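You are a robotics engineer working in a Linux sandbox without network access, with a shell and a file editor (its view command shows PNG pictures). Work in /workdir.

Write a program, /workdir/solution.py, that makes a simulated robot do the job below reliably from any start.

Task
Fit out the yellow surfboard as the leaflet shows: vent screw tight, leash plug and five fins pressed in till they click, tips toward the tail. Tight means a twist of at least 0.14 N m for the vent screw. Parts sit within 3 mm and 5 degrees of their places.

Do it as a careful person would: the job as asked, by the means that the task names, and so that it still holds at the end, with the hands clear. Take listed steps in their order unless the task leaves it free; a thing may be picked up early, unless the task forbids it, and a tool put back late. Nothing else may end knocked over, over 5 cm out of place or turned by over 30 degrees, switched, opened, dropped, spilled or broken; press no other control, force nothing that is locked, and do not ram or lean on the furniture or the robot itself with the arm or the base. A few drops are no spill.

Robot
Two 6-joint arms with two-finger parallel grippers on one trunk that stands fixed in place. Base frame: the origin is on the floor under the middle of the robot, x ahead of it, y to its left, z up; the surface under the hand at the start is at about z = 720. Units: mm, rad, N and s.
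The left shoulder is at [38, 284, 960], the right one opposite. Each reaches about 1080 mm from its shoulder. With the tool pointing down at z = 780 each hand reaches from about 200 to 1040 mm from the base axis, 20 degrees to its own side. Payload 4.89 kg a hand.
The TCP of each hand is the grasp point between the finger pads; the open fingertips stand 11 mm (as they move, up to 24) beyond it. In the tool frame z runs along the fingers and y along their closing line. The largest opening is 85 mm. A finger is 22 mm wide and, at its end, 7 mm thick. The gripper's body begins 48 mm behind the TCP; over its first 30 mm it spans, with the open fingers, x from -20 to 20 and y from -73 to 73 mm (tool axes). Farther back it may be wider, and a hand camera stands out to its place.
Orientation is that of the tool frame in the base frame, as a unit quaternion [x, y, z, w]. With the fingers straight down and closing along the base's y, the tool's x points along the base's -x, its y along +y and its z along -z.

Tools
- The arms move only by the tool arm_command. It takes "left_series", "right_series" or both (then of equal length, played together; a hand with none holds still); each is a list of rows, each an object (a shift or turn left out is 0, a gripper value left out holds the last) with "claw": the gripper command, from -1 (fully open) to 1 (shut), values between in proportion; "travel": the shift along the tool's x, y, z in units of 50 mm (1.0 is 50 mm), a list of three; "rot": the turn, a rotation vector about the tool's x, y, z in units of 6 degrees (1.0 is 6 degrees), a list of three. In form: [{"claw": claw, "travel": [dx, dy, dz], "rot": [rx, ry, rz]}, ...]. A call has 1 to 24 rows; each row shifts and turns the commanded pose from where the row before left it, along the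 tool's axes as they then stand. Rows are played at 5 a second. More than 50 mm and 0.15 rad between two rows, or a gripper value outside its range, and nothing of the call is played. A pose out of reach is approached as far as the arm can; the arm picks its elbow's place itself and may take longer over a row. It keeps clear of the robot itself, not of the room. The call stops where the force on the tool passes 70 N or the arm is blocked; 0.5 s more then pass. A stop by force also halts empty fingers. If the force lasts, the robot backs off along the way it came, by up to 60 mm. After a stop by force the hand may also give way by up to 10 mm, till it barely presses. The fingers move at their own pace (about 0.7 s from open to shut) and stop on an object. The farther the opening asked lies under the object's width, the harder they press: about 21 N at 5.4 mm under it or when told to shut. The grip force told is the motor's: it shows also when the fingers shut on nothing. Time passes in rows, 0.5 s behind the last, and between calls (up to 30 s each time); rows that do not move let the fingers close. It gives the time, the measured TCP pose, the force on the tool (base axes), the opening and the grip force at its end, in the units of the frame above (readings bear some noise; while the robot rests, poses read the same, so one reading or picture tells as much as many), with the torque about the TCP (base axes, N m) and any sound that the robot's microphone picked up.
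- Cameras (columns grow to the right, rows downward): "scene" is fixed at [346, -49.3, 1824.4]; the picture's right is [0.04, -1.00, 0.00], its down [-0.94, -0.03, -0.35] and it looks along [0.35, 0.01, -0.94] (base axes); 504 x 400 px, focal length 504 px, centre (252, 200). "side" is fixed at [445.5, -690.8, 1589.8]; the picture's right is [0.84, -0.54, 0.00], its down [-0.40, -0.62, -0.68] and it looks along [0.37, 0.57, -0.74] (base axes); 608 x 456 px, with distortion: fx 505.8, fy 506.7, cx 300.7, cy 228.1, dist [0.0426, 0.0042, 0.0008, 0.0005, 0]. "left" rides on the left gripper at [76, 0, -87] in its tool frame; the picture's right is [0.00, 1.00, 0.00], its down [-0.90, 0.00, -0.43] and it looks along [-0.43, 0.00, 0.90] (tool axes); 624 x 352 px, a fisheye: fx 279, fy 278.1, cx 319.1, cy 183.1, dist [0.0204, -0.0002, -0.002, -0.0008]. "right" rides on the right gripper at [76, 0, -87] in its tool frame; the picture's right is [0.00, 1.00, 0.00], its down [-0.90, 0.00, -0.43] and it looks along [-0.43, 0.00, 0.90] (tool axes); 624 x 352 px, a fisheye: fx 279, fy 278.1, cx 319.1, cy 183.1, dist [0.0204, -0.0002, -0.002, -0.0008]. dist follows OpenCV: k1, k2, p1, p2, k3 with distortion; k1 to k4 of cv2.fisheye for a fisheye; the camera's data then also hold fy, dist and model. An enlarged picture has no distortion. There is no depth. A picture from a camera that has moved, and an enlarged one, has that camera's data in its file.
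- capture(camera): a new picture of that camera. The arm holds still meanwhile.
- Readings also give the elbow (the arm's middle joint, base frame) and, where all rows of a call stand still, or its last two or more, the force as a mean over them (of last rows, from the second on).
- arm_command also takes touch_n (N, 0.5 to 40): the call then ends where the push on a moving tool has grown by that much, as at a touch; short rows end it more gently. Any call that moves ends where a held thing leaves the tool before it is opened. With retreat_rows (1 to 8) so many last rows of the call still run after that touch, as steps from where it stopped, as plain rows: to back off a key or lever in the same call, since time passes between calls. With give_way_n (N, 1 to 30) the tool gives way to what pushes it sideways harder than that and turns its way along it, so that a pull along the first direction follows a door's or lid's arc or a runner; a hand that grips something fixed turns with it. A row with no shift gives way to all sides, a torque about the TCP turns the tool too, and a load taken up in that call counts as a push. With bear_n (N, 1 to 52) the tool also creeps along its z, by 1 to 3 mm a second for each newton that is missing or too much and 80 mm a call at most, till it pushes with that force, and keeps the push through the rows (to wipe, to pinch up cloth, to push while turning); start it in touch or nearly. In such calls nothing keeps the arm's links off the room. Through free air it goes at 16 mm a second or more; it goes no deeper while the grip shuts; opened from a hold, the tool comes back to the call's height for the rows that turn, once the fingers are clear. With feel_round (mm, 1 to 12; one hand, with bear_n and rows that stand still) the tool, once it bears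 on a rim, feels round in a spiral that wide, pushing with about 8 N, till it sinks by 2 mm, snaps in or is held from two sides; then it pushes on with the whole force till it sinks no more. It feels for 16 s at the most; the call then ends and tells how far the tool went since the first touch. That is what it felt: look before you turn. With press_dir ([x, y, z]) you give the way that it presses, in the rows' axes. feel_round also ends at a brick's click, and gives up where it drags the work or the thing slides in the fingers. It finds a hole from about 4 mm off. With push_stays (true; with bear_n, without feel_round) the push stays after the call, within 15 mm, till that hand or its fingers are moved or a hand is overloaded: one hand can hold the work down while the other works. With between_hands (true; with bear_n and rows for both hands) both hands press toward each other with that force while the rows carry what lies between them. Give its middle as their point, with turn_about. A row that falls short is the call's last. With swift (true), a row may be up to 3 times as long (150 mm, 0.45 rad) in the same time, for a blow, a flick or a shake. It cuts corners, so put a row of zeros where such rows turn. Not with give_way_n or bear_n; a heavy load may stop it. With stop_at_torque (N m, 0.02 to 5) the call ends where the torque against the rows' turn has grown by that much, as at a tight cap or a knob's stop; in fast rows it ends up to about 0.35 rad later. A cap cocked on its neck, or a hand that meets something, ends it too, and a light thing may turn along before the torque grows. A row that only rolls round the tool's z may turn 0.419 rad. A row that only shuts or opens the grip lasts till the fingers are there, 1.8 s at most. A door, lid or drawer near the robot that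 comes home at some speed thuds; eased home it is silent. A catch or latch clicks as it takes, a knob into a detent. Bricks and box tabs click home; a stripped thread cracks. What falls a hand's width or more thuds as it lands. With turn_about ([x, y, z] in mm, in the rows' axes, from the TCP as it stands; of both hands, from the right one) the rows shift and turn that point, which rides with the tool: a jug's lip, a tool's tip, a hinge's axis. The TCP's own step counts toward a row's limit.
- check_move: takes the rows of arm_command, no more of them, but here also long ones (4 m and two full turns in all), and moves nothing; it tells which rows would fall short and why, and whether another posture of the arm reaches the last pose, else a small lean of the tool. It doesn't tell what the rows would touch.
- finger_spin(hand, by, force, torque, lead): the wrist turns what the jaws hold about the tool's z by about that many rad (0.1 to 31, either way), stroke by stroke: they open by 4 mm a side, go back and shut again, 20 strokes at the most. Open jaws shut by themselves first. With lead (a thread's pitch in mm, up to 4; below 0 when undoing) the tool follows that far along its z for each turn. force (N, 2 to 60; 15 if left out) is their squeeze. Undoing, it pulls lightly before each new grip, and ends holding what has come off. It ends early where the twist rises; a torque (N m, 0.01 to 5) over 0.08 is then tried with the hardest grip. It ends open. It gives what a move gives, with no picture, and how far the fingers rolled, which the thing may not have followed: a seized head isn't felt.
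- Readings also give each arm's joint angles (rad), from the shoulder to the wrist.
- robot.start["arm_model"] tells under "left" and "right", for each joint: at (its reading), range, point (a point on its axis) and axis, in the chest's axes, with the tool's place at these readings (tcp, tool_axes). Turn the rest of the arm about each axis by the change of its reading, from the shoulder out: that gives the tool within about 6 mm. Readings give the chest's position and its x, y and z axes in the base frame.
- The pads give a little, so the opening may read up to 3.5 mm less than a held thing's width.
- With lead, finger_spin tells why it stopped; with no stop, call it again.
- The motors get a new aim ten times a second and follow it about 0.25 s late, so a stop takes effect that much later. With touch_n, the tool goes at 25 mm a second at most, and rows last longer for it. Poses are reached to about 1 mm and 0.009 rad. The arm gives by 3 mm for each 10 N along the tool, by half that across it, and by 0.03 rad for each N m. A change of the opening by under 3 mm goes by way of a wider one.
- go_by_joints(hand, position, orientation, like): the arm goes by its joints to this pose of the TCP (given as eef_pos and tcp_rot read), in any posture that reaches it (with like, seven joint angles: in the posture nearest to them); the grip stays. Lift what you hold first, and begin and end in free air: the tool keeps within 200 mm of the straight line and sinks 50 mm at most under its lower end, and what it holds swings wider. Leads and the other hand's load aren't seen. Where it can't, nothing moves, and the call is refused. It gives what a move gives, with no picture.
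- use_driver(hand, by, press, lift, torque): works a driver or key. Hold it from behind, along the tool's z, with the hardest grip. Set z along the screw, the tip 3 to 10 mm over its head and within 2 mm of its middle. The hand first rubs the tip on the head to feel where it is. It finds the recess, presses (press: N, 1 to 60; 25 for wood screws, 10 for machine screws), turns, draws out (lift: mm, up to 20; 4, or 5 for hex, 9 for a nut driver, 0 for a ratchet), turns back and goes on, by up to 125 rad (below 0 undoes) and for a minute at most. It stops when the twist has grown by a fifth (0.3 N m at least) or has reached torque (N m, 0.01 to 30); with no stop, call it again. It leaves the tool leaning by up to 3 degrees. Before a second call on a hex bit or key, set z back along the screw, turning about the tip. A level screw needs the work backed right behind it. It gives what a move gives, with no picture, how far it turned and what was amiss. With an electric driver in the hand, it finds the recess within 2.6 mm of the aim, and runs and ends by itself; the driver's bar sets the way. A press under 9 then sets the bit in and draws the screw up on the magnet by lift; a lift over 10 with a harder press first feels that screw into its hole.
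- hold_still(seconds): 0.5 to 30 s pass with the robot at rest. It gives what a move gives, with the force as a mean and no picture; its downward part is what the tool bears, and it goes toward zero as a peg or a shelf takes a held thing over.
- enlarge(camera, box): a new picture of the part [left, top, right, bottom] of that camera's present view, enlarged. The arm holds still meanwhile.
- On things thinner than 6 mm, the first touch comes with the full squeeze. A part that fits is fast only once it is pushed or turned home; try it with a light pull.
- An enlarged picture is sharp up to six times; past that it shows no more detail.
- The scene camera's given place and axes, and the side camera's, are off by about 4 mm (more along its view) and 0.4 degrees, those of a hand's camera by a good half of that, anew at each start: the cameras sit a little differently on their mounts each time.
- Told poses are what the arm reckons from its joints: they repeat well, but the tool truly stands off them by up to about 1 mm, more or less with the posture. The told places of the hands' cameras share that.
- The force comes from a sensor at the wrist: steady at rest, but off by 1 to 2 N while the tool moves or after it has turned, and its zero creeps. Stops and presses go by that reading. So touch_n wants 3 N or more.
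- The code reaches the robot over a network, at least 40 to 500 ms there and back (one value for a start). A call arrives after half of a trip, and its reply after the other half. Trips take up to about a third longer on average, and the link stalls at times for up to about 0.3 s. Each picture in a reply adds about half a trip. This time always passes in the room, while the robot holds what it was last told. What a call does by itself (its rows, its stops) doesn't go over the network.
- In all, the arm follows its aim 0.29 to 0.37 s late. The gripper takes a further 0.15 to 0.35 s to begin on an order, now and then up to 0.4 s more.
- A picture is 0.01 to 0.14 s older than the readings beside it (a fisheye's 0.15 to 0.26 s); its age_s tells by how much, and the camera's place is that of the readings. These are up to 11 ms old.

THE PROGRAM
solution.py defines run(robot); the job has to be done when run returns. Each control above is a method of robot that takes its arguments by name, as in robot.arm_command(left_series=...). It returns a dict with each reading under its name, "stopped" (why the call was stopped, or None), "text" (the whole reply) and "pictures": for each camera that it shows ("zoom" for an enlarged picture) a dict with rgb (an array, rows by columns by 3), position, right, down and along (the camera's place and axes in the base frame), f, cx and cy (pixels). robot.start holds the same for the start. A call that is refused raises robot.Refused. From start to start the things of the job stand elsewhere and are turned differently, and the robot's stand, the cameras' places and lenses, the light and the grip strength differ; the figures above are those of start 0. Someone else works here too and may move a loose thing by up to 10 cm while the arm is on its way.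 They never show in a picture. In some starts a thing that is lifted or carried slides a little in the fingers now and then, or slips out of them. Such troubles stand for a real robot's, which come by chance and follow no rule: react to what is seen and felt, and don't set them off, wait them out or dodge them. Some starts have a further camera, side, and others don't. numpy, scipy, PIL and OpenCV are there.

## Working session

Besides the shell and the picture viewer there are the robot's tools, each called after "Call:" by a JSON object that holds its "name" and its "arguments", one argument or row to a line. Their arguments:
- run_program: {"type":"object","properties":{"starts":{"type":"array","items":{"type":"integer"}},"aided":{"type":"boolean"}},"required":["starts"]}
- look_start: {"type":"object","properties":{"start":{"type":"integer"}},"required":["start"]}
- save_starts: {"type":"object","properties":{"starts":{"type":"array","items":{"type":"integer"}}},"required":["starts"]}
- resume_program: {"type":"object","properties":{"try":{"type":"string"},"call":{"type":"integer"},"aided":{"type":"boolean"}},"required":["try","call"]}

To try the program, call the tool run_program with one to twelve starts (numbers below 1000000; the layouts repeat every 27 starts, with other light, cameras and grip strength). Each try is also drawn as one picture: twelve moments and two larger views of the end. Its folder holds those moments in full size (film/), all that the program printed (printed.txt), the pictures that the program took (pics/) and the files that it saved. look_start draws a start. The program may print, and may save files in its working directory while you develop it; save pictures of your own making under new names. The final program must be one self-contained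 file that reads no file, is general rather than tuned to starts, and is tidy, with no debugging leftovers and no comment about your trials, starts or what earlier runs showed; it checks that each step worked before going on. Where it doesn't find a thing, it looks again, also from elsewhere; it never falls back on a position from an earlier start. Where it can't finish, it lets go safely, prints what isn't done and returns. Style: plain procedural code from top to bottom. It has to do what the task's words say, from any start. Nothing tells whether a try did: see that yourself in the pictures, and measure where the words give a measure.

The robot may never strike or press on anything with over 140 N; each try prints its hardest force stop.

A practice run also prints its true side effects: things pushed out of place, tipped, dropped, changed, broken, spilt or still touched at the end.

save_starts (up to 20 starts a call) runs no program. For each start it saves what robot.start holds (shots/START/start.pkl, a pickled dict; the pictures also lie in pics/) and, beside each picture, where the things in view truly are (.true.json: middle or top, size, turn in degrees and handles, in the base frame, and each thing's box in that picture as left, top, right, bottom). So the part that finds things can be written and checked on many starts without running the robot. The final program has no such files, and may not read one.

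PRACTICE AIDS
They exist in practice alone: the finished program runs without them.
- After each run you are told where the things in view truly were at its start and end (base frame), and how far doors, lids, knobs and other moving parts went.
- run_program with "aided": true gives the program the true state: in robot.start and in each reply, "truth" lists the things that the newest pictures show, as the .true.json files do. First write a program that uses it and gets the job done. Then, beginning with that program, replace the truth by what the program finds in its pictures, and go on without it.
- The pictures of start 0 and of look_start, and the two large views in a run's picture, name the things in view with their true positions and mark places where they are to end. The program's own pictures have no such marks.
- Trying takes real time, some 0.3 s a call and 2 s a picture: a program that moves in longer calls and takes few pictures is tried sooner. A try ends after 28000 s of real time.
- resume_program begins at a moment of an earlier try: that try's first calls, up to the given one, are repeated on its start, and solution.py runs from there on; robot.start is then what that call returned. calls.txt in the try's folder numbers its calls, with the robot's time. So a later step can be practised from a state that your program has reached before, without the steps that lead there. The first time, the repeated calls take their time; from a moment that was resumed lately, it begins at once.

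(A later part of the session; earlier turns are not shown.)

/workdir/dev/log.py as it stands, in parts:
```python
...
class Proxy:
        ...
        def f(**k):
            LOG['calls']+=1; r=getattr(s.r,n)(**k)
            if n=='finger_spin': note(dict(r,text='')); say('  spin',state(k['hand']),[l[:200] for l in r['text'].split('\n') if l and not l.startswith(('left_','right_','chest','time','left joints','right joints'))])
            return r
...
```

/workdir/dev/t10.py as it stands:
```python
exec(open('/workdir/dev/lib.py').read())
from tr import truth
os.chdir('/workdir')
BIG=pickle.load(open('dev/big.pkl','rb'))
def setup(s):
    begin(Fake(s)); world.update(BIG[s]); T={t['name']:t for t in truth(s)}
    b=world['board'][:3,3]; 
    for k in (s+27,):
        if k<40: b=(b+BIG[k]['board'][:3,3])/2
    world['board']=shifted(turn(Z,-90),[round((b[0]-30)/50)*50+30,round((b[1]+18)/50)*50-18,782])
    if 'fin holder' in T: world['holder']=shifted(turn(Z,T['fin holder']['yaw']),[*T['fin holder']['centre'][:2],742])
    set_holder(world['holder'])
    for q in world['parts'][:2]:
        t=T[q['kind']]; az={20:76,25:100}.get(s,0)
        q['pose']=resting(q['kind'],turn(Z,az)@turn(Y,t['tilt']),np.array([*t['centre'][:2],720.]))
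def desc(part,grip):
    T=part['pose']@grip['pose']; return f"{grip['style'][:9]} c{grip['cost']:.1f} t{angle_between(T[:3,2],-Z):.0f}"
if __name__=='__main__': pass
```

```bash
cd /workdir/dev; cat p8_*.py p9_*.py; cat log.py lib.py mk ed.py
```

```text
# ---------------------------------------------------------------- picking, setting down and passing on

def holding(part):
    return next((hand for hand in HANDS if world["holds"][hand] is part), None)


def settle(robot, hand, goal, tolerance=0.5):
    """Moves to a pose nearby, and tries again while the hand lands too far beside it."""
    for attempt in range(4):
        glide(robot, hand, goal, 10)
        if np.linalg.norm(difference(tool_pose(hand), goal)[0][:2]) < tolerance + 0.1 * attempt:
            break


def feel_way(robot, hand, goal, touch, step=5.0):
    """Moves straight and slowly. Gives True if a touch ended the move."""
    return move(robot, hand, line(commanded[hand], goal, step) + [goal], touch_n=touch)


def confirm(robot, hand, part):
    """A last look at the part with the camera of the hand that is about to take it."""
    centre = apply(part["pose"], middle(part["kind"]))
    view = look_at(robot, hand, part, centre, extent(part["kind"]) + 10)
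    pose = refine([view], part["pose"], [2, 2, 0.2, 0.3, 0.3, 0.3], 3, make_pose(centre, view["pose"][:3, :3]))
    if support([view], pose) < 0.5 or apart(pose, part["pose"])[0] > 4:
        part["sure"] = False
        raise Trouble(f"the {part['kind']} is not where it was seen")
    part["pose"] = pose


def grasp(robot, hand, part, grip):
    """Brings the open fingers round the part and shuts them."""
    travel(robot, hand, backed(part["pose"] @ grip["pose"], 50), grip["open"])
    confirm(robot, hand, part)
    tool = part["pose"] @ grip["pose"]
    part["sure"] = False
    part["tried"][hand, grip["style"]] += 1
    glide(robot, hand, backed(tool, 35))
    if feel_way(robot, hand, tool, 6) and apart(tool_pose(hand), tool)[0] > 3:
        glide(robot, hand, backed(tool, 50))
        raise Trouble(f"the fingers met something on their way to the {part['kind']}")
    arrive(hand)
    set_fingers(robot, hand, 0)
    if not max(1.0, grip["width"] - 6) < gap(hand) < grip["width"] + 4:
        let_go(robot, hand, grip)
        raise Trouble(f"the fingers missed the {part['kind']}")


def take_over(hand, part, grip):
    part.update(pose=None, slot=None, fast=False, grip=grip, gap=gap(hand))
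    world["holds"][hand] = part


def let_go(robot, hand, grip):
    """Opens the fingers and draws them back."""
    world["holds"][hand] = None
    set_fingers(robot, hand, grip["open"])
    ways = [backed(commanded[hand], by) for by in (50, 35, 20)]
    glide(robot, hand, next((way for way in ways if room(hand, way, grip["open"], things()) > 0), ways[-1]))


def reach_for(robot, part, step):
    """Grasps a part where it rests. Gives the hand and the grip."""
    hand, grip = choose_grip(part, step)
    if between(body(hand, part["pose"] @ grip["pose"], grip["open"]), body_now(OTHER[hand])) < 90:
        park(robot, OTHER[hand])
    grasp(robot, hand, part, grip)
    return hand, grip


def pick(robot, part, step):
    """Takes a part and lifts it. One that sits home in its socket and stands a light pull is left there as fast."""
    hand, grip = reach_for(robot, part, step)
    if not feel_way(robot, hand, shifted(commanded[hand], 25 * Z), 9):
        take_over(hand, part, grip)
        check_hold(hand)
        return
    move(robot, hand, [tool_pose(hand)] * 2)
    let_go(robot, hand, grip)
    part["fast"] = in_socket(part, step, 2)
    if not part["fast"]:
        raise Trouble(f"the {part['kind']} does not come free")


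def set_down(robot, hand, part, pose):
    """Lowers the part until it touches, and lets go."""
    grip = part["grip"]
    travel(robot, hand, shifted(pose, HOVER * Z) @ grip["pose"])
    feel_way(robot, hand, shifted(pose, -8 * Z) @ grip["pose"], 4, 2.5)
    part.update(pose=held_pose(hand), sure=False)
    let_go(robot, hand, grip)


def put_aside(robot, hand):
    """Lays the part that the hand holds on the nearest free spot of the deck or the table."""
    part, load = world["holds"][hand], load_of(hand)
    spots = sorted(PLAN[30:-30:8, 20:110:8].reshape(-1, 3), key=lambda spot: np.linalg.norm(spot - tool_pose(hand)[:3, 3]))
    for spot, azimuth in product(spots, range(0, 360, 45)):
        surface, tool = surface_under(spot), pointing_down(spot, azimuth)
        balls = np.vstack([placed(tool, hand_balls(round(gap(hand)))), placed(tool @ load[1], FILLINGS[load[0]])])
        tool = shifted(tool, (surface - (balls[:, 2] - balls[:, 3]).min()) * Z)
        if (all(surface_under(spot + way) == surface for way in ring(2 * extent(part["kind"]), 0, 8))
                and room(hand, shifted(tool, HOVER * Z), 60, things(), load) > HOVER - 2):
            set_down(robot, hand, part, tool @ load[1])
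            return
    raise Trouble(f"there is no free spot for the {part['kind']}")


def watch(robot, hand, part, points, elevations):
    """Puts the other hand where its camera sees these points from another side than this hand's camera does."""
    def dislike(toward):
        crossing = np.linalg.norm(np.cross(toward, own))
        return 3 * (1 - crossing) + 2 * (1 - abs(toward @ face)) * (part["kind"] in FINS)

    own = unit(present_view(hand)["pose"][:3, 3] - points.mean(0))
    face = held_pose(hand)[:3, 1]
    pose = viewpoint(OTHER[hand], points, part, (280, 360, 450, 560), elevations, dislike)
    if pose is None:
        raise Trouble(f"no clear view of the {part['kind']} in the hand")
    travel(robot, OTHER[hand], pose, 85)


def registered(view, hand, part, pose):
    """The view, turned so that the sockets show just where this hand finds them."""
    hidden = view["hidden"].copy()
    for kind, place in [(part["kind"], pose)] + [(other["kind"], other["pose"]) for other in world["parts"] if other["fitted"]]:
        hidden |= cv2.dilate(draw_pieces(view, SHAPES[kind], place, blank(view)), np.ones((11, 11)))
    _, mount, share = fit_board([aimed(view, "socket", FLANGES, hidden)], world["board_by"][hand], world["mount"][view["camera"]],
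                                [0, 0, 0, 0.4, 0.4, 0], np.zeros(6), 3.5)
    return dict(view, pose=nudged(view["told"], mount)) if share > 0.4 else view


def both_views(robot, hand, part, pose, socket=None):
    """Close pictures of the part by both hands' cameras; with a socket, that is in them too."""
    centre, radius = apply(pose, middle(part["kind"])), extent(part["kind"]) + 10
    if socket is None:
        return [look_at(robot, camera, part, centre, radius) for camera in HANDS]
    drop = (socket[:3, 3] - pose[:3, 3]) / 2
    return [registered(look_at(robot, camera, part, centre + drop, radius + np.linalg.norm(drop)), hand, part, pose)
            for camera in HANDS]


def sight(robot, hand, part, socket=None):
    """Measures how the part sits in the fingers."""
    guess, grip = held_pose(hand), part["grip"]
    views = both_views(robot, hand, part, guess, socket)
    pads = tool_pose(hand) @ make_pose([0, 0, 14])
    freedom = [5, 0.8, 5, 1, 8, 1] if grip["style"] == "faces" or part["kind"] in ROUNDS else [5, 5, 5, 8, 15, 8]
    share, pose = best_fit(views, [guess], freedom, 4, pads)
    if share < 0.7:
        pivots = [pads @ turn(Y, pitch) @ inverse(pads) @ guess for pitch in range(-90, 91, 5)]
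        slides = np.array([[x, 0, z] for x in np.arange(-21, 22, 1.5) for z in np.arange(-12, 31, 1.5)]) @ pads[:3, :3].T
        share, pose = best_fit(views, [guess] + scan(views, pivots, slides, 1.0)[:5], freedom, 4, pads)
    if share < 0.55:
        raise Trouble(f"the {part['kind']} cannot be made out in the fingers")
    if part["kind"] in ROUNDS:
        pose = frame(pose[:3, 3], pose[:3, 2], guess[:3, 1])
    if part["kind"] == "leash plug" and socket is not None:
        pose = pose @ turn(Z, bar_angle(views[HANDS.index(hand)], pose))
    part["grip"] = dict(grip, pose=inverse(pose) @ tool_pose(hand))


def hand_over(robot, giver, part, step):
    """Passes the part to the other hand."""
    taker = OTHER[giver]
    for measured in (False, True):
        series = relay(part, step, [(giver, part["grip"], 0)], 4.5)
        if series is None:
            raise Trouble(f"the other hand cannot take the {part['kind']}")
        taken = series[1][1]
        pose = meeting(giver, part, part["grip"], taken)
        travel(robot, giver, pose @ part["grip"]["pose"])
        if not measured:
            watch(robot, giver, part, apply(pose, middle(part["kind"]))[None], (0, 20, 40, 60))
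            sight(robot, giver, part)
    part["pose"] = held_pose(giver)
    try:
        grasp(robot, taker, part, taken)
    finally:
        part["pose"] = None
    grip = part["grip"]
    take_over(taker, part, taken)
    let_go(robot, giver, grip)


# ---------------------------------------------------------------- fitting

def height_over(pose, socket):
    return pose[2, 3] - socket[2, 3]


def seat_turns(hand, part, step):
    """The turns about the socket's axis with which the part may sit."""
    if part["kind"] == "vent screw":
        return [np.degrees(np.arctan2(*(inverse(seat(step, hand)) @ held_pose(hand))[1::-1, 0]))]
    return (0,) if part["kind"] in FINS else (0, 180)


def hover(robot, hand, part, socket):
    """Holds the part over its socket, with the other hand's camera looking on."""
    travel(robot, hand, shifted(socket, (depth_of(part["kind"]) + HOVER) * Z) @ part["grip"]["pose"])
    watch(robot, hand, part, socket[:3, 3] + np.outer([3, HOVER], Z), (25, 35, 48))


def line_up(robot, hand, part, step):
    """Brings the part close over its socket, guided by both cameras. Gives the seat."""
    socket = socket_for(hand, part, part["grip"], step)[1]
    hover(robot, hand, part, socket)
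    for lift, tolerance in ((HOVER / 2, 2.0), (3, 0.5)):
        sight(robot, hand, part, socket)
        cost, socket = socket_for(hand, part, part["grip"], step, seat_turns(hand, part, step))
        if cost == np.inf:
            part["grip"]["style"] = "slid"
            raise Trouble(f"the {part['kind']} sits badly in the fingers")
        goal = shifted(socket, (depth_of(part["kind"]) + lift) * Z) @ part["grip"]["pose"]
        if apart(tool_pose(hand), goal)[1] > 15:
            hover(robot, hand, part, socket)
        settle(robot, hand, goal, tolerance)
    return socket


def enter(robot, hand, part, socket):
    """Lowers the part into its socket, feeling for the opening if it lands on the rim."""
    depth = depth_of(part["kind"])
    rim = depth - {"vent screw": 1.4, "leash plug": 3}.get(part["kind"], 6)
    feel_way(robot, hand, shifted(commanded[hand], -(depth + 6) * Z), 4, 1.5)
    if height_over(held_pose(hand), socket) > rim:
        move(robot, hand, [commanded[hand]] * 5, bear_n=9, feel_round=4, press_dir=(-tool_pose(hand)[2, :3]).tolist())
    if height_over(held_pose(hand), socket) > rim:
        glide(robot, hand, shifted(commanded[hand], HOVER * Z))
        raise Trouble(f"the {part['kind']} does not find its socket")


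def press(robot, hand, part, socket, clicks):
    """Presses down ever harder until a further click is heard. Gives whether it was."""
    for push in (18, 28, 38):
        if reading["clicks"] == clicks:
            way = max(height_over(tool_pose(hand) @ inverse(part["grip"]["pose"]), socket), -3) + 3 + 0.55 * push
            feel_way(robot, hand, shifted(commanded[hand], -way * Z), push, 1.5)
    move(robot, hand, [tool_pose(hand)] * 2)
    return reading["clicks"] > clicks


def tighten(robot, hand):
    """Turns the screw between the fingers. Gives whether it got tight."""
    for _ in range(4):
        text = note(robot.finger_spin(hand=hand, by=20, lead=1.5, torque=0.2))["text"]
        commanded[hand] = tool_pose(hand)
        if "torque asked for" in text or "hold nothing" in text:
            break
    return "torque asked for" in text


def withdraw(robot, hand, part, grip, socket):
    """Lets go of a part in its socket and measures how it sits there."""
    part.update(pose=socket, sure=False)
    let_go(robot, hand, grip)
    guesses = [shifted(socket, share * depth_of(part["kind"]) * Z) for share in (0, 0.4, 0.8)]
    share, pose = best_fit(both_views(robot, hand, part, socket, socket), guesses, [1, 1, 4, 1.5, 3, 0.7], 3, enough=0.8)
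    if share > 0.6:
        part.update(pose=pose, sure=True)


def insert(robot, hand, part, step):
    """Fits the part that the hand holds."""
    socket = line_up(robot, hand, part, step)
    clicks = reading["clicks"]
    enter(robot, hand, part, socket)
    part["fast"] = tighten(robot, hand) if part["kind"] == "vent screw" else press(robot, hand, part, socket, clicks)
    withdraw(robot, hand, part, part["grip"], socket)


def retighten(robot, part, step):
    """Goes on with a screw that stands in its thread."""
    hand, grip = reach_for(robot, part, step)
    part["fast"] = tighten(robot, hand)
    withdraw(robot, hand, part, grip, seat(step, hand))


def in_socket(part, step, height):
    """Whether the part stands straight in its socket, no higher than this."""
    for hand in HANDS:
        off = inverse(seat(step, hand)) @ part["pose"]
        askew = apart(off, np.eye(4))[1] if part["kind"] in FINS else angle_between(off[:3, 2], Z)
        if np.hypot(*off[:2, 3]) < 2.5 and off[2, 3] < height and askew < 5:
            return True
    return False


# ---------------------------------------------------------------- the job

def advance(robot, part, step):
    """Does the next thing that brings the part nearer to being fitted."""
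    hand = holding(part)
    if hand is None:
        (locate if part["slot"] is None else locate_in_holder)(robot, part)
        if part["fast"] and in_socket(part, step, 2):
            part["fitted"] = True
        elif part["kind"] == "vent screw" and in_socket(part, step, 10):
            retighten(robot, part, step)
        else:
            pick(robot, part, step)
    elif socket_for(hand, part, part["grip"], step)[0] < np.inf:
        insert(robot, hand, part, step)
    else:
        place = stage_for(hand, part, part["grip"])[1]
        if place is None:
            hand_over(robot, hand, part, step)
        else:
            set_down(robot, hand, part, place)


def attempt(robot, action, *arguments):
    """Gives whether the action went through; if not, says why."""
    try:
        action(robot, *arguments)
        return True
    except (Trouble, robot.Refused) as trouble:
        print(f"Setback: {trouble}.")
        commanded.update({hand: tool_pose(hand) for hand in HANDS})
        return False


def persist(robot, action, *arguments):
    return any(attempt(robot, action, *arguments) for _ in range(3))


def prepare(robot):
    """Finds the things and calibrates the cameras. Gives whether the work can begin."""
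    if not persist(robot, survey) or not all(persist(robot, calibrate, hand) for hand in HANDS):
        return False
    for part in world["parts"]:
        if part["kind"] in ROUNDS:
            attempt(robot, locate, part)
    return True


def fit(robot, part, step):
    """Works on one part until it is fitted or setbacks keep coming. Gives whether it is fitted."""
    in_a_row = 0
    for _ in range(30):
        in_a_row = 0 if attempt(robot, advance, part, step) else in_a_row + 1
        if part["fitted"] or in_a_row > 6:
            break
        if in_a_row == 4 and holding(part):
            attempt(robot, put_aside, holding(part))
    return part["fitted"]


def run(robot):
    begin(robot)
    if prepare(robot):
        for step, part in enumerate(world["parts"]):
            if not fit(robot, part, step):
                break
    for hand in HANDS:
        if world["holds"][hand]:
            persist(robot, put_aside, hand)
    for hand in HANDS:
        persist(robot, park, hand)
    left_over = [part["kind"] for part in world["parts"] if not part["fitted"]]
    print("Not done: " + ", ".join(left_over) + "." if left_over else "The board is fitted out.")


import pickle, time, os, glob, traceback
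LOG={'n':0,'calls':0,'t0':time.time()}
def r1(v,k=1): return np.round(np.asarray(v,float),k).tolist()
def pp(T): return 'None' if T is None else f"{r1(T[:3,3])} yaw{np.degrees(np.arctan2(T[1,0],T[0,0])):.0f} tilt{angle_between(T[:3,2],Z):.1f}"
def say(*a): print(f"[{reading.get('time',0):.0f}s #{LOG['calls']}]",*a,flush=True)
def truth_of(kind,near=None):
    T=[t for t in reading.get('truth',[]) if t['name']==kind]
    if near is not None and T: T=[min(T,key=lambda t:np.linalg.norm(np.array(t['centre'])-near))]
    return ' TRUE '+str([(t['centre'],t['yaw'],t.get('tilt')) for t in T]) if T else ''
def slim(v):
    v={k:x for k,x in v.items() if k!='contrast'}
    for k in ('rgb','hidden'):
        if k in v: v[k]=cv2.imencode('.png',v[k])[1]
    return v
def dump(tag,views,**extra):
    LOG['n']+=1; name=f"v{LOG['n']:03d}_{tag}"
    pickle.dump(dict(views=[slim(v) for v in views],tools={h:tool_pose(h) for h in HANDS},gaps={h:gap(h) for h in HANDS},**extra),open(name+'.pkl','wb')); return name
def extra_text(): return [l[:170] for l in reading['text'].split('\n') if l and not l.startswith(('left_','right_','chest','time','left joints','right joints'))]
def wrap(name,before=None,after=None):
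    f=globals()[name]
    def g(*a,**k):
        t=time.process_time(); s=before(*a,**k) if before else None
        r=f(*a,**k)
        if after: after(r,s,time.process_time()-t,*a,**k)
        return r
    globals()[name]=g
def caller(): return [f.name for f in traceback.extract_stack() if f.name not in ('g','caller','<lambda>') and not f.name.startswith('a_')][-1]
def a_fit(r,s,dt,views,guesses,*a,**k):
    n=dump(caller(),views,guesses=guesses,result=r,args=a,kw=k)
    say('  fit',n,f'share {r[0]:.2f}',pp(r[1]),'vs guess',r1(difference(guesses[0],r[1])[0]) if r[1] is not None else '',r1(np.degrees(difference(guesses[0],r[1])[1])) if r[1] is not None else '',f'{dt:.1f}s',truth_of(views[0]['kind'],r[1][:3,3]) if r[1] is not None else '')
wrap('best_fit',after=a_fit)
def a_cal(r,s,dt,views,*a,**k):
    if len(views)>1: say('  board',pp(r[0]),'mount',r1(r[1]*[1,1,1,57,57,57],2),f'share {r[2]:.2f}',len(views))
    else: LOG.setdefault('reg',[]).append((views[0]['camera'][0],r1((r[1]-a[1])[3:5]*np.linalg.norm(views[0]['pose'][:3,3]-LOG.get('at',a[0][:3,3]))),round(float(r[2]),2)))
wrap('fit_board',after=a_cal)
def b_both(robot,hand,part,pose,socket=None): LOG['reg']=[]; LOG['at']=pose[:3,3]
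wrap('both_views',b_both,lambda r,s,dt,*a,**k: LOG['reg'] and say('  reg',LOG['reg']))
wrap('survey',after=lambda r,s,dt,*a:say('survey',[pp(world[n]) for n in ('board','holder','leaflet')],f'{dt:.1f}s'))
wrap('choose_grip',after=lambda r,s,dt,part,step:say('grip',part['kind'],r[0],r[1]['style'],f"cost {r[1]['cost']:.1f} tilt {angle_between((part['pose']@r[1]['pose'])[:3,2],-Z):.0f} at",r1(apply(r[1]['pose'],12*Z)),f'{dt:.1f}s'))
def a_route(r,s,dt,hand,goal,*a):
    if r is None or dt>2: say('  route',hand,pp(goal),None if r is None else len(r),f'{dt:.1f}s')
wrap('route',after=a_route)
def a_support(r,s,dt,views,pose):
    if caller()=='confirm':
        part=LOG['part']; say('  confirm',dump('confirm',views,guesses=[part['pose']],result=(r,pose)),f'share {r:.2f}',r1(difference(part['pose'],pose)[0]),truth_of(part['kind'],pose[:3,3]))
wrap('support',after=a_support)
def state(hand):
    part=LOG.get('part'); s=''
    if part and 'grip' in part and LOG.get('socket') is not None: s='off '+str(r1((tool_pose(hand)@inverse(part['grip']['pose']))[:3,3]-LOG['socket'][:3,3]))
    return f"{s} F{r1(force(hand),0)} gap {gap(hand)} {reading[hand+'_grasp_force']}N clicks {reading['clicks']}"
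def a_follow(r,s,dt,robot,paths,widths=None,**o):
    h=list(paths)[0]; T=[t for t in extra_text() if 'changed by as much' not in t]
    if o or r or T: say('  ',caller(),h,o.get('touch_n','FEEL' if o else ''),'STOP' if r else '',state(h),T or '')
wrap('follow',after=a_follow)
wrap('take_over',after=lambda r,s,dt,hand,part,grip:say('  holds',hand,state(hand)))
def a_line(r,s,dt,robot,hand,part,step): LOG['socket']=r; say('  lined up',hand,state(hand))
wrap('line_up',after=a_line)
wrap('bar_angle',after=lambda r,s,dt,*a:say(f'  bar {r:.1f}'))
wrap('watch',after=lambda r,s,dt,robot,hand,part,points,e:say('  watch from',r1(present_view(OTHER[hand])['pose'][:3,3]-points.mean(0),0),f'{dt:.1f}s'))
wrap('relay',after=lambda r,s,dt,*a:say('  relay',r and [(h[0],g['style'],r1(apply(g['pose'],12*Z)[::2],0)) for h,g in r],f'{dt:.1f}s'))
wrap('candidates',after=lambda r,s,dt,view,part:say('  candidates',view['camera'],part['kind'],[r1(p,0) for p in r[:4]],truth_of(part['kind'])))
for _n in ('insert','set_down','hand_over'): wrap(_n,before=lambda robot,hand,part,*a,_n=_n:say(_n,hand,part['kind']))
def b_adv(robot,part,step):
    LOG['part']=part; LOG['socket']=None
    pickle.dump(dict(world=dict(world,lens={c:{k:x for k,x in v.items() if k!='evidence'} for c,v in world['lens'].items()}),commanded=dict(commanded),clicks=reading['clicks']),open(f"ck{LOG['calls']:03d}.ck",'wb'))
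    say('-- step',step,part['kind'],f"real {time.time()-LOG['t0']:.0f}s")
wrap('advance',before=b_adv,after=lambda r,s,dt,robot,part,step:part['fitted'] and say('== FITTED',step))
class Proxy:
    def __init__(s,robot): s.r=robot; s.start=robot.start; s.Refused=robot.Refused
    def __getattr__(s,n):
        def f(**k):
            LOG['calls']+=1; r=getattr(s.r,n)(**k)
            if n=='finger_spin': note(dict(r,text='')); say('  spin',state(k['hand']),[l[:200] for l in r['text'].split('\n') if l and not l.startswith(('left_','right_','chest','time','left joints','right joints'))])
            return r
        return f
_run=run; RESUME=None
def run(robot):
    robot=Proxy(robot)
    if RESUME:
        d=pickle.load(open(glob.glob(f'/workdir/runs/{RESUME[0]:03d}_*/ck{RESUME[1]:03d}.ck')[0],'rb')); LOG['calls']=RESUME[1]
        def _begin(robot): note(robot.start); world.update(d['world']); commanded.update(d['commanded']); reading['clicks']=d['clicks']
        globals().update(begin=_begin,prepare=lambda robot:True)
    try: _run(robot)
    finally: say('END real',round(time.time()-LOG['t0']))
_run2=run
def run(robot):
    try: _run2(robot)
    finally: print('\n'*3+' '*3000+'\nRESULT',[int(p['fitted']) for p in world['parts']],'real',round(time.time()-LOG['t0']))
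import os,sys,glob,pickle
D='/workdir/dev/'
sys.path.insert(0,D)
for _f in sorted(glob.glob(D+'p[0-9]_*.py'))+[D+'dbg.py']:
    exec(compile(open(_f).read(),_f,'exec'))
from mont import mont
np.set_printoptions(suppress=True,precision=2,linewidth=200)
def ld(run,n): return pickle.load(open(glob.glob(f'/workdir/runs/{run:03d}_*/{n}.pkl')[0],'rb'))
def tp(d,h): return make_pose(d['reading'][h+'_eef_pos'],Rotation.from_quat(d['reading'][h+'_tcp_rot']).as_matrix())
def save(ims,cols,labels=None,name='m1',scale=1):
    M=mont([np.ascontiguousarray(i[...,::-1]) for i in ims],cols,labels)
    if scale!=1: M=cv2.resize(M,None,fx=scale,fy=scale,interpolation=cv2.INTER_AREA)
    cv2.imwrite(D+name+'.png',M)
def bright(I,g=.6): return (255*(I/255.)**g).astype(np.uint8)
def rect(view,T,xs,ys):
    A,B=np.meshgrid(xs,ys); u=project(view,apply(T,np.stack([A,B,0*A],-1))).astype(np.float32)
    return cv2.remap(view['rgb'],u[...,0],u[...,1],cv2.INTER_LINEAR)
def grid(I,xs,ys,step=10):
    I=I.copy(); O=I.copy()
    for v in range(int(np.ceil(xs.min()/step))*step,int(xs.max())+1,step):
        i=int(np.argmin(abs(xs-v))); O[:,i]=(0,255,255) if v%(5*step) else (255,0,255)
    for v in range(int(np.ceil(ys.min()/step))*step,int(ys.max())+1,step):
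        i=int(np.argmin(abs(ys-v))); O[i]=(0,255,255) if v%(5*step) else (255,0,255)
    return (I*.6+O*.4).astype(np.uint8)
def overlay(view,kind,pose,pieces=None,g=.7,I=None,col=(0,255,255)):
    I=bright(view['rgb'],g).copy() if I is None else I
    p,n,_=edges_of(view,pose)
    for u in project(view,apply(pose,p)): cv2.circle(I,(int(u[0]*8),int(u[1]*8)),10,col,-1,cv2.LINE_AA,3)
    return I
def pic(run,name,cam='x'):
    import vis
    world.setdefault('mount',{}); return as_view(vis.load(glob.glob(f'/workdir/runs/{run:03d}_*/pics/{name}.png')[0]),cam)
def pr(T): return f"{T[:3,3].round(1)} x{T[:3,0].round(2)} z{T[:3,2].round(3)}"
class Fake:
    def __init__(s,n): s.start=pickle.load(open(f'/workdir/shots/{n}/start.pkl','rb'))
yaw=lambda T:round(np.degrees(np.arctan2(T[1,0],T[0,0])))
def lv(run,start,n):
    f=glob.glob(f'/workdir/runs/{run:03d}_start{start}/v{n:03d}_*.pkl')[0]; d=pickle.load(open(f,'rb')); d['name']=os.path.basename(f)[:-4]
    for v in d['views']:
        for k in ('rgb','hidden'):
            if k in v: v[k]=cv2.imdecode(v[k],cv2.IMREAD_UNCHANGED)
        if 'kind' in v: v['contrast']=contrast(v,v['kind']); v.setdefault('covers',())
    return d
def overlay(view,pose,g=.7,size=480,ev=False):
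    I=bright(view['rgb'],g).copy()
    if ev:
        E=evidence(view,view['kind'])
        I=np.repeat(np.uint8(np.clip(E,0,1)*255)[...,None],3,2)
    I[view['hidden']>0]=I[view['hidden']>0]*.7+np.array([0,0,60])
    if pose is not None:
        tol=max(0.6,1.2*pixel_size(view,pose[:3,3])); m=match_edges(view,pose,1.5*tol)
        ok=np.zeros(len(m[0]),bool)
        if len(ok): ok[np.flatnonzero(m[3])[np.abs(misfit(view,pose,m))<tol]]=True
        for u,o in zip(project(view,apply(pose,m[0])),ok): cv2.circle(I,(int(u[0]*8),int(u[1]*8)),14,(0,255,255) if o else (255,0,255),-1,cv2.LINE_AA,3)
    k=size/max(I.shape[:2]); I=cv2.resize(I,None,fx=k,fy=k,interpolation=cv2.INTER_AREA)
    O=np.zeros((size,size,3),np.uint8); O[:I.shape[0],:I.shape[1]]=I[:size,:size]; return O
def showfits(items,cols=4,size=480,ev=False,name='m1'):
    ims=[];L=[]
    for it in items:
        d=lv(*it)
        for v in d['views']:
            ims.append(overlay(v,d['result'][1],size=size)); L.append(f"{it[1]} {d['name']} {v['camera']}")
            if ev: ims.append(overlay(v,None,size=size,ev=True)); L.append('')
    save(ims,cols,L,name)
#!/bin/bash
cd /workdir; cat dev/p[0-9]_*.py $(for f in "$@"; do echo dev/$f.py; done) > solution.py; python3 -m py_compile solution.py && wc -l solution.py
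def edit(f,*pairs):
    f='/workdir/dev/'+f; s=open(f).read()
    for a,b in pairs:
        if isinstance(a,tuple):
            i=s.index(a[0]); j=s.index(a[1],i) if a[1] else len(s); s=s[:i]+b+s[j:]
        else:
            assert s.count(a)==1,(f,a,s.count(a)); s=s.replace(a,b)
    open(f,'w').write(s)
```

```bash
cd /workdir/runs; grep -l "left the fingers" 0*/printed.txt; for f in $(grep -l "left the fingers" 02*/printed.txt); do echo "== $f"; grep -B4 "left the fingers" $f | cut -c1-230; done; ls 021_start73; sed -n 1,60p /workdir/dev/mock.py; cat /workdir/dev/t17.py
```

```text
020_start0/printed.txt
020_start15/printed.txt
021_start15/printed.txt
021_start61/printed.txt
021_start73/printed.txt
== 020_start0/printed.txt
[364s #75]   holds right  F[-0.0, 1.0, -1.0] gap 31.4 21.1N clicks 0
[364s #75] -- step 1 leash plug real 546s
[364s #75] insert right leash plug
[367s #76]    move right  STOP  F[0.0, 0.0, 0.0] gap 0.0 17.0N clicks 0 ['stopped in row 8 (right hand): the held thing left the tool; the commanded pose is now the measured one']
leash plug: the leash plug left the fingers; trying anew
== 020_start15/printed.txt
[113s #43]   holds left  F[-2.0, 1.0, 0.0] gap 27.1 20.8N clicks 0
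[116s #45] -- step 0 vent screw real 232s
[116s #45] insert left vent screw
[119s #46]    move left  STOP  F[-1.0, 0.0, 0.0] gap 0.0 16.6N clicks 0 ['heard: thud', 'stopped in row 11 (left hand): the held thing left the tool; the commanded pose is now the measured one']
vent screw: the vent screw left the fingers; trying anew
== 021_start15/printed.txt
[182s #68]   holds left  F[-1.0, 1.0, 0.0] gap 27.1 20.6N clicks 0
[185s #70] -- step 0 vent screw real 269s
[185s #70] insert left vent screw
[188s #71]    move left  STOP  F[-1.0, 0.0, 0.0] gap 0.0 17.3N clicks 0 ['heard: thud', 'stopped in row 10 (left hand): the held thing left the tool; the commanded pose is now the measured one']
Setback: the vent screw left the fingers.
== 021_start61/printed.txt
[607s #191]   holds right  F[-0.0, -0.0, -2.0] gap 6.5 38.5N clicks 5
[607s #191] -- step 6 large fin real 881s
[607s #191] insert right large fin
[613s #192]    move right  STOP  F[2.0, -2.0, -1.0] gap 0.0 30.0N clicks 5 ['stopped in row 20 (right hand): the held thing left the tool; the commanded pose is now the measured one']
Setback: the large fin left the fingers.
== 021_start73/printed.txt
[370s #93]   holds left  F[0.0, -0.0, -1.0] gap 5.3 21.9N clicks 1
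[370s #93] -- step 2 small fin real 498s
[370s #93] insert left small fin
[373s #94]    move left  STOP  F[0.0, -0.0, -1.0] gap 0.0 19.9N clicks 1 ['stopped in row 11 (left hand): the held thing left the tool; the commanded pose is now the measured one']
Setback: the small fin left the fingers.
calls.txt
ck032.ck
ck039.ck
ck055.ck
ck062.ck
ck080.ck
ck093.ck
ck094.ck
ck100.ck
ck104.ck
ck108.ck
ck112.ck
ck116.ck
film
film.png
pics
printed.txt
solution.py
v001_measure.pkl
v002_measure.pkl
v003_measure.pkl
v004_measure.pkl
v005_confirm.pkl
v006_sight.pkl
v007_sight.pkl
v008_withdraw.pkl
v009_confirm.pkl
v010_sight.pkl
v011_sight.pkl
v012_withdraw.pkl
v013_examine_holder.pkl
v014_confirm.pkl
v015_measure.pkl
v016_measure.pkl
v017_measure.pkl
v018_measure.pkl
v019_measure.pkl
v020_measure.pkl
exec(open('/workdir/dev/t10.py').read().split("if __name__")[0])
M={'width':6,'true':{},'path':0,'log':[],'least':{}}
def put(h,T,g=None):
    q=joints_for(h,T)
    if q is None: M['log'].append(f'!unreach {h} {traceback.extract_stack()[-4].name}'); q=arm_joints(h)
    reading[h+'_eef_pos']=T[:3,3].copy(); reading[h+'_tcp_rot']=Rotation.from_matrix(T[:3,:3]).as_quat(); reading[h+'_joint angles']=np.insert(q,2,0)
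    if g is not None: reading[h+'_finger_gap']=g
    commanded[h]=T
import traceback
def load_ck(run,start,call):
    d=pickle.load(open(f'/workdir/runs/{run:03d}_start{start}/ck{call:03d}.ck','rb')); world.update(d['world']); reading['clicks']=0
    for h in HANDS: put(h,d['commanded'][h],world['holds'][h]['gap'] if world['holds'][h] else 85)
    M['true']={id(p):p['pose'] for p in world['parts']}
def follow(robot,paths,widths=None,**o):
    for h,p in paths.items():
        M['path']+=len(p)*.2+.7; w=(widths or {}).get(h)
        for T in p[1::3]:
            if joints_for(h,T) is None: M['log'].append(f'!unreach on the way {h}')
        put(h,p[-1],M['width'] if w==0 else w)
        d=between(body_now(h,False),body_now(OTHER[h],False))
        if d<3: M['log'].append(f'!arms {d:.0f} {traceback.extract_stack()[-4].name}')
def look_at(robot,camera,part,centre,radius): return dict(present_view(camera))
def close_up(robot,camera,centre,radius): return dict(present_view(camera))
def capture(robot,camera): return dict(present_view(camera))
def confirm(robot,hand,part): pass
_grasp=grasp
def grasp(robot,hand,part,grip):
    M['width']=grip['width']; M['log'].append(f"{hand[0].upper()}:{grip['style'].replace('faces','')[:8]} c{grip['cost']:.1f}"); _grasp(robot,hand,part,grip)
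def sight(robot,hand,part,socket=None):
    if part['kind']=='leash plug' and socket is not None and not part.get('bar'):
        part['bar']=1; part['grip']=dict(part['grip'],pose=turn(Z,rng.uniform(-90,90))@part['grip']['pose'])
def measure(views,part,place): return 1,M['true'][id(part)] if part['pose'] is None else part['pose']
def candidates(view,part): return [apply(M['true'][id(part)],middle(part['kind']))]
def aimed(view,*a,**k): return view
def best_fit(views,guesses,*a,**k): return 1,guesses[0]
def both_views(*a): return []
def feel_way(robot,hand,goal,touch,step=5):
    move(robot,hand,line(commanded[hand],shifted(goal,8*Z) if step==2.5 else goal,step)); return False
def enter(robot,hand,part,socket): move(robot,hand,[shifted(socket,3*Z*(part['kind'] in ROUNDS))@part['grip']['pose']])
def press(*a): return True
def tighten(*a): return True
def fit_board(views,board,mount,*a): return board,mount,1
_route=route
def route(hand,goal,width):
    t=time.time(); r=_route(hand,goal,width); dt=time.time()-t
    if r is None or dt>3: M['log'].append(f"(route {hand[0]} {'NONE' if r is None else len(r)} {dt:.0f}s {traceback.extract_stack()[-3].name})")
    return r
rng=np.random.default_rng(0)
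def play(first=0,last=7):
    for step,part in enumerate(world['parts']):
        if step<first or step>=last: continue
        troubles=0
        for _ in range(14):
            try: advance(None,part,step)
            except Trouble as e: troubles+=1; M['log'].append(f'<{e}>')
            if part['fitted'] or troubles>2: break
        M['log'].append('|')
        if not part['fitted']: return False
    return True
def fresh(s):
exec(open('/workdir/dev/mock.py').read().rsplit("if __name__",1)[0])
def why(part,top=12):
    R=[]
    for g in grips(part['kind']):
        T=part['pose']@g['pose']
        if T[2,2]>-.3: continue
        for h in HANDS:
            worst=(99,'')
            for nm,P,w in (('shut',T,g['width']),('open',T,g['open']),('b17',backed(T,17),g['open']),('b34',backed(T,34),g['open']),('b50',backed(T,50),g['open']),('u25',shifted(T,25*Z),g['width']),('u60',shifted(T,60*Z),g['width'])):
                b=body(h,P,w)
                if b is None: worst=(-99,'ik');break
                for t in things(but=part)+[None]:
                    c=clearance(b,[t] if t else [])
                    if c<worst[0]-1e-6: worst=(c,nm+' '+(t[0] if t and c<clearance(b,[])-1e-6 else 'table'))
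            R.append((round(worst[0],1),worst[1],h,g['style'],round(angle_between(T[:3,2],-Z))))
    for r in sorted(R,reverse=True)[:top]: print(r)
if __name__=='__main__':
    ck=int(sorted(glob.glob('/workdir/runs/021_start20/ck*'))[-1][-6:-3]); load_ck(21,20,ck); p=world['parts'][1]
    print(pr(p['pose']),pr(world['holder']),pr(world['board'])); why(p)
```

```bash
cd /workdir/dev; ls ../runs/021_start61/pics | head -100 | tr '\n' ' '; python3 - <<'E'
import cv2,glob,numpy as np
fs=[f for f in sorted(glob.glob('/workdir/runs/021_start61/pics/*.png')) if 'zoom' not in f]
print([f.split('/')[-1] for f in fs])
E
```

```text
000_left.json 000_left.png 000_right.json 000_right.png 000_scene.json 000_scene.png 000_side.json 000_side.png 004_scene.json 004_scene.png 005_side.json 005_side.png 009_right.json 009_right.png 012_left.json 012_left.png 014_left.json 014_left.png 017_left.json 017_left.png 019_left.json 019_left.png 023_right.json 023_right.png 026_right.json 026_right.png 028_right.json 028_right.png 031_right.json 031_right.png 035_scene.json 035_scene.png 037_zoom.json 037_zoom.png 040_zoom.json 040_zoom.png 043_scene.json 043_scene.png 045_zoom.json 045_zoom.png 048_zoom.json 048_zoom.png 054_zoom.json 054_zoom.png 065_zoom.json 065_zoom.png 066_zoom.json 066_zoom.png 068_zoom.json 068_zoom.png 069_zoom.json 069_zoom.png 082_zoom.json 082_zoom.png 083_zoom.json 083_zoom.png 085_zoom.json 085_zoom.png 093_zoom.json 093_zoom.png 094_zoom.json 094_zoom.png 099_zoom.json 099_zoom.png 100_zoom.json 100_zoom.png 110_zoom.json 110_zoom.png 111_zoom.json 111_zoom.png 114_zoom.json 114_zoom.png 116_zoom.json 116_zoom.png 120_zoom.json 120_zoom.png 129_zoom.json 129_zoom.png 130_zoom.json 130_zoom.png 132_zoom.json 132_zoom.png 133_zoom.json 133_zoom.png 139_zoom.json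 139_zoom.png 140_zoom.json 140_zoom.png 145_zoom.json 145_zoom.png 154_zoom.json 154_zoom.png 155_zoom.json 155_zoom.png 157_zoom.json 157_zoom.png 158_zoom.json 158_zoom.png 167_zoom.json 167_zoom.png ['000_left.png', '000_right.png', '000_scene.png', '000_side.png', '004_scene.png', '005_side.png', '009_right.png', '012_left.png', '014_left.png', '017_left.png', '019_left.png', '023_right.png', '026_right.png', '028_right.png', '031_right.png', '035_scene.png', '043_scene.png', '229_scene.png', '230_side.png', '232_right.png', '244_left.png', '251_right.png', '254_left.png', '262_right.png', '269_scene.png', '270_side.png', '272_right.png', '283_left.png', '291_right.png', '294_left.png', '302_right.png', '309_scene.png', '310_side.png', '312_right.png', '323_left.png', '331_right.png', '334_left.png', '341_right.png', '349_scene.png', '350_side.png', '352_right.png', '363_left.png', '371_right.png', '374_left.png', '381_right.png', '390_scene.png', '391_side.png', '393_right.png', '404_left.png', '411_right.png', '415_left.png', '422_right.png']
```

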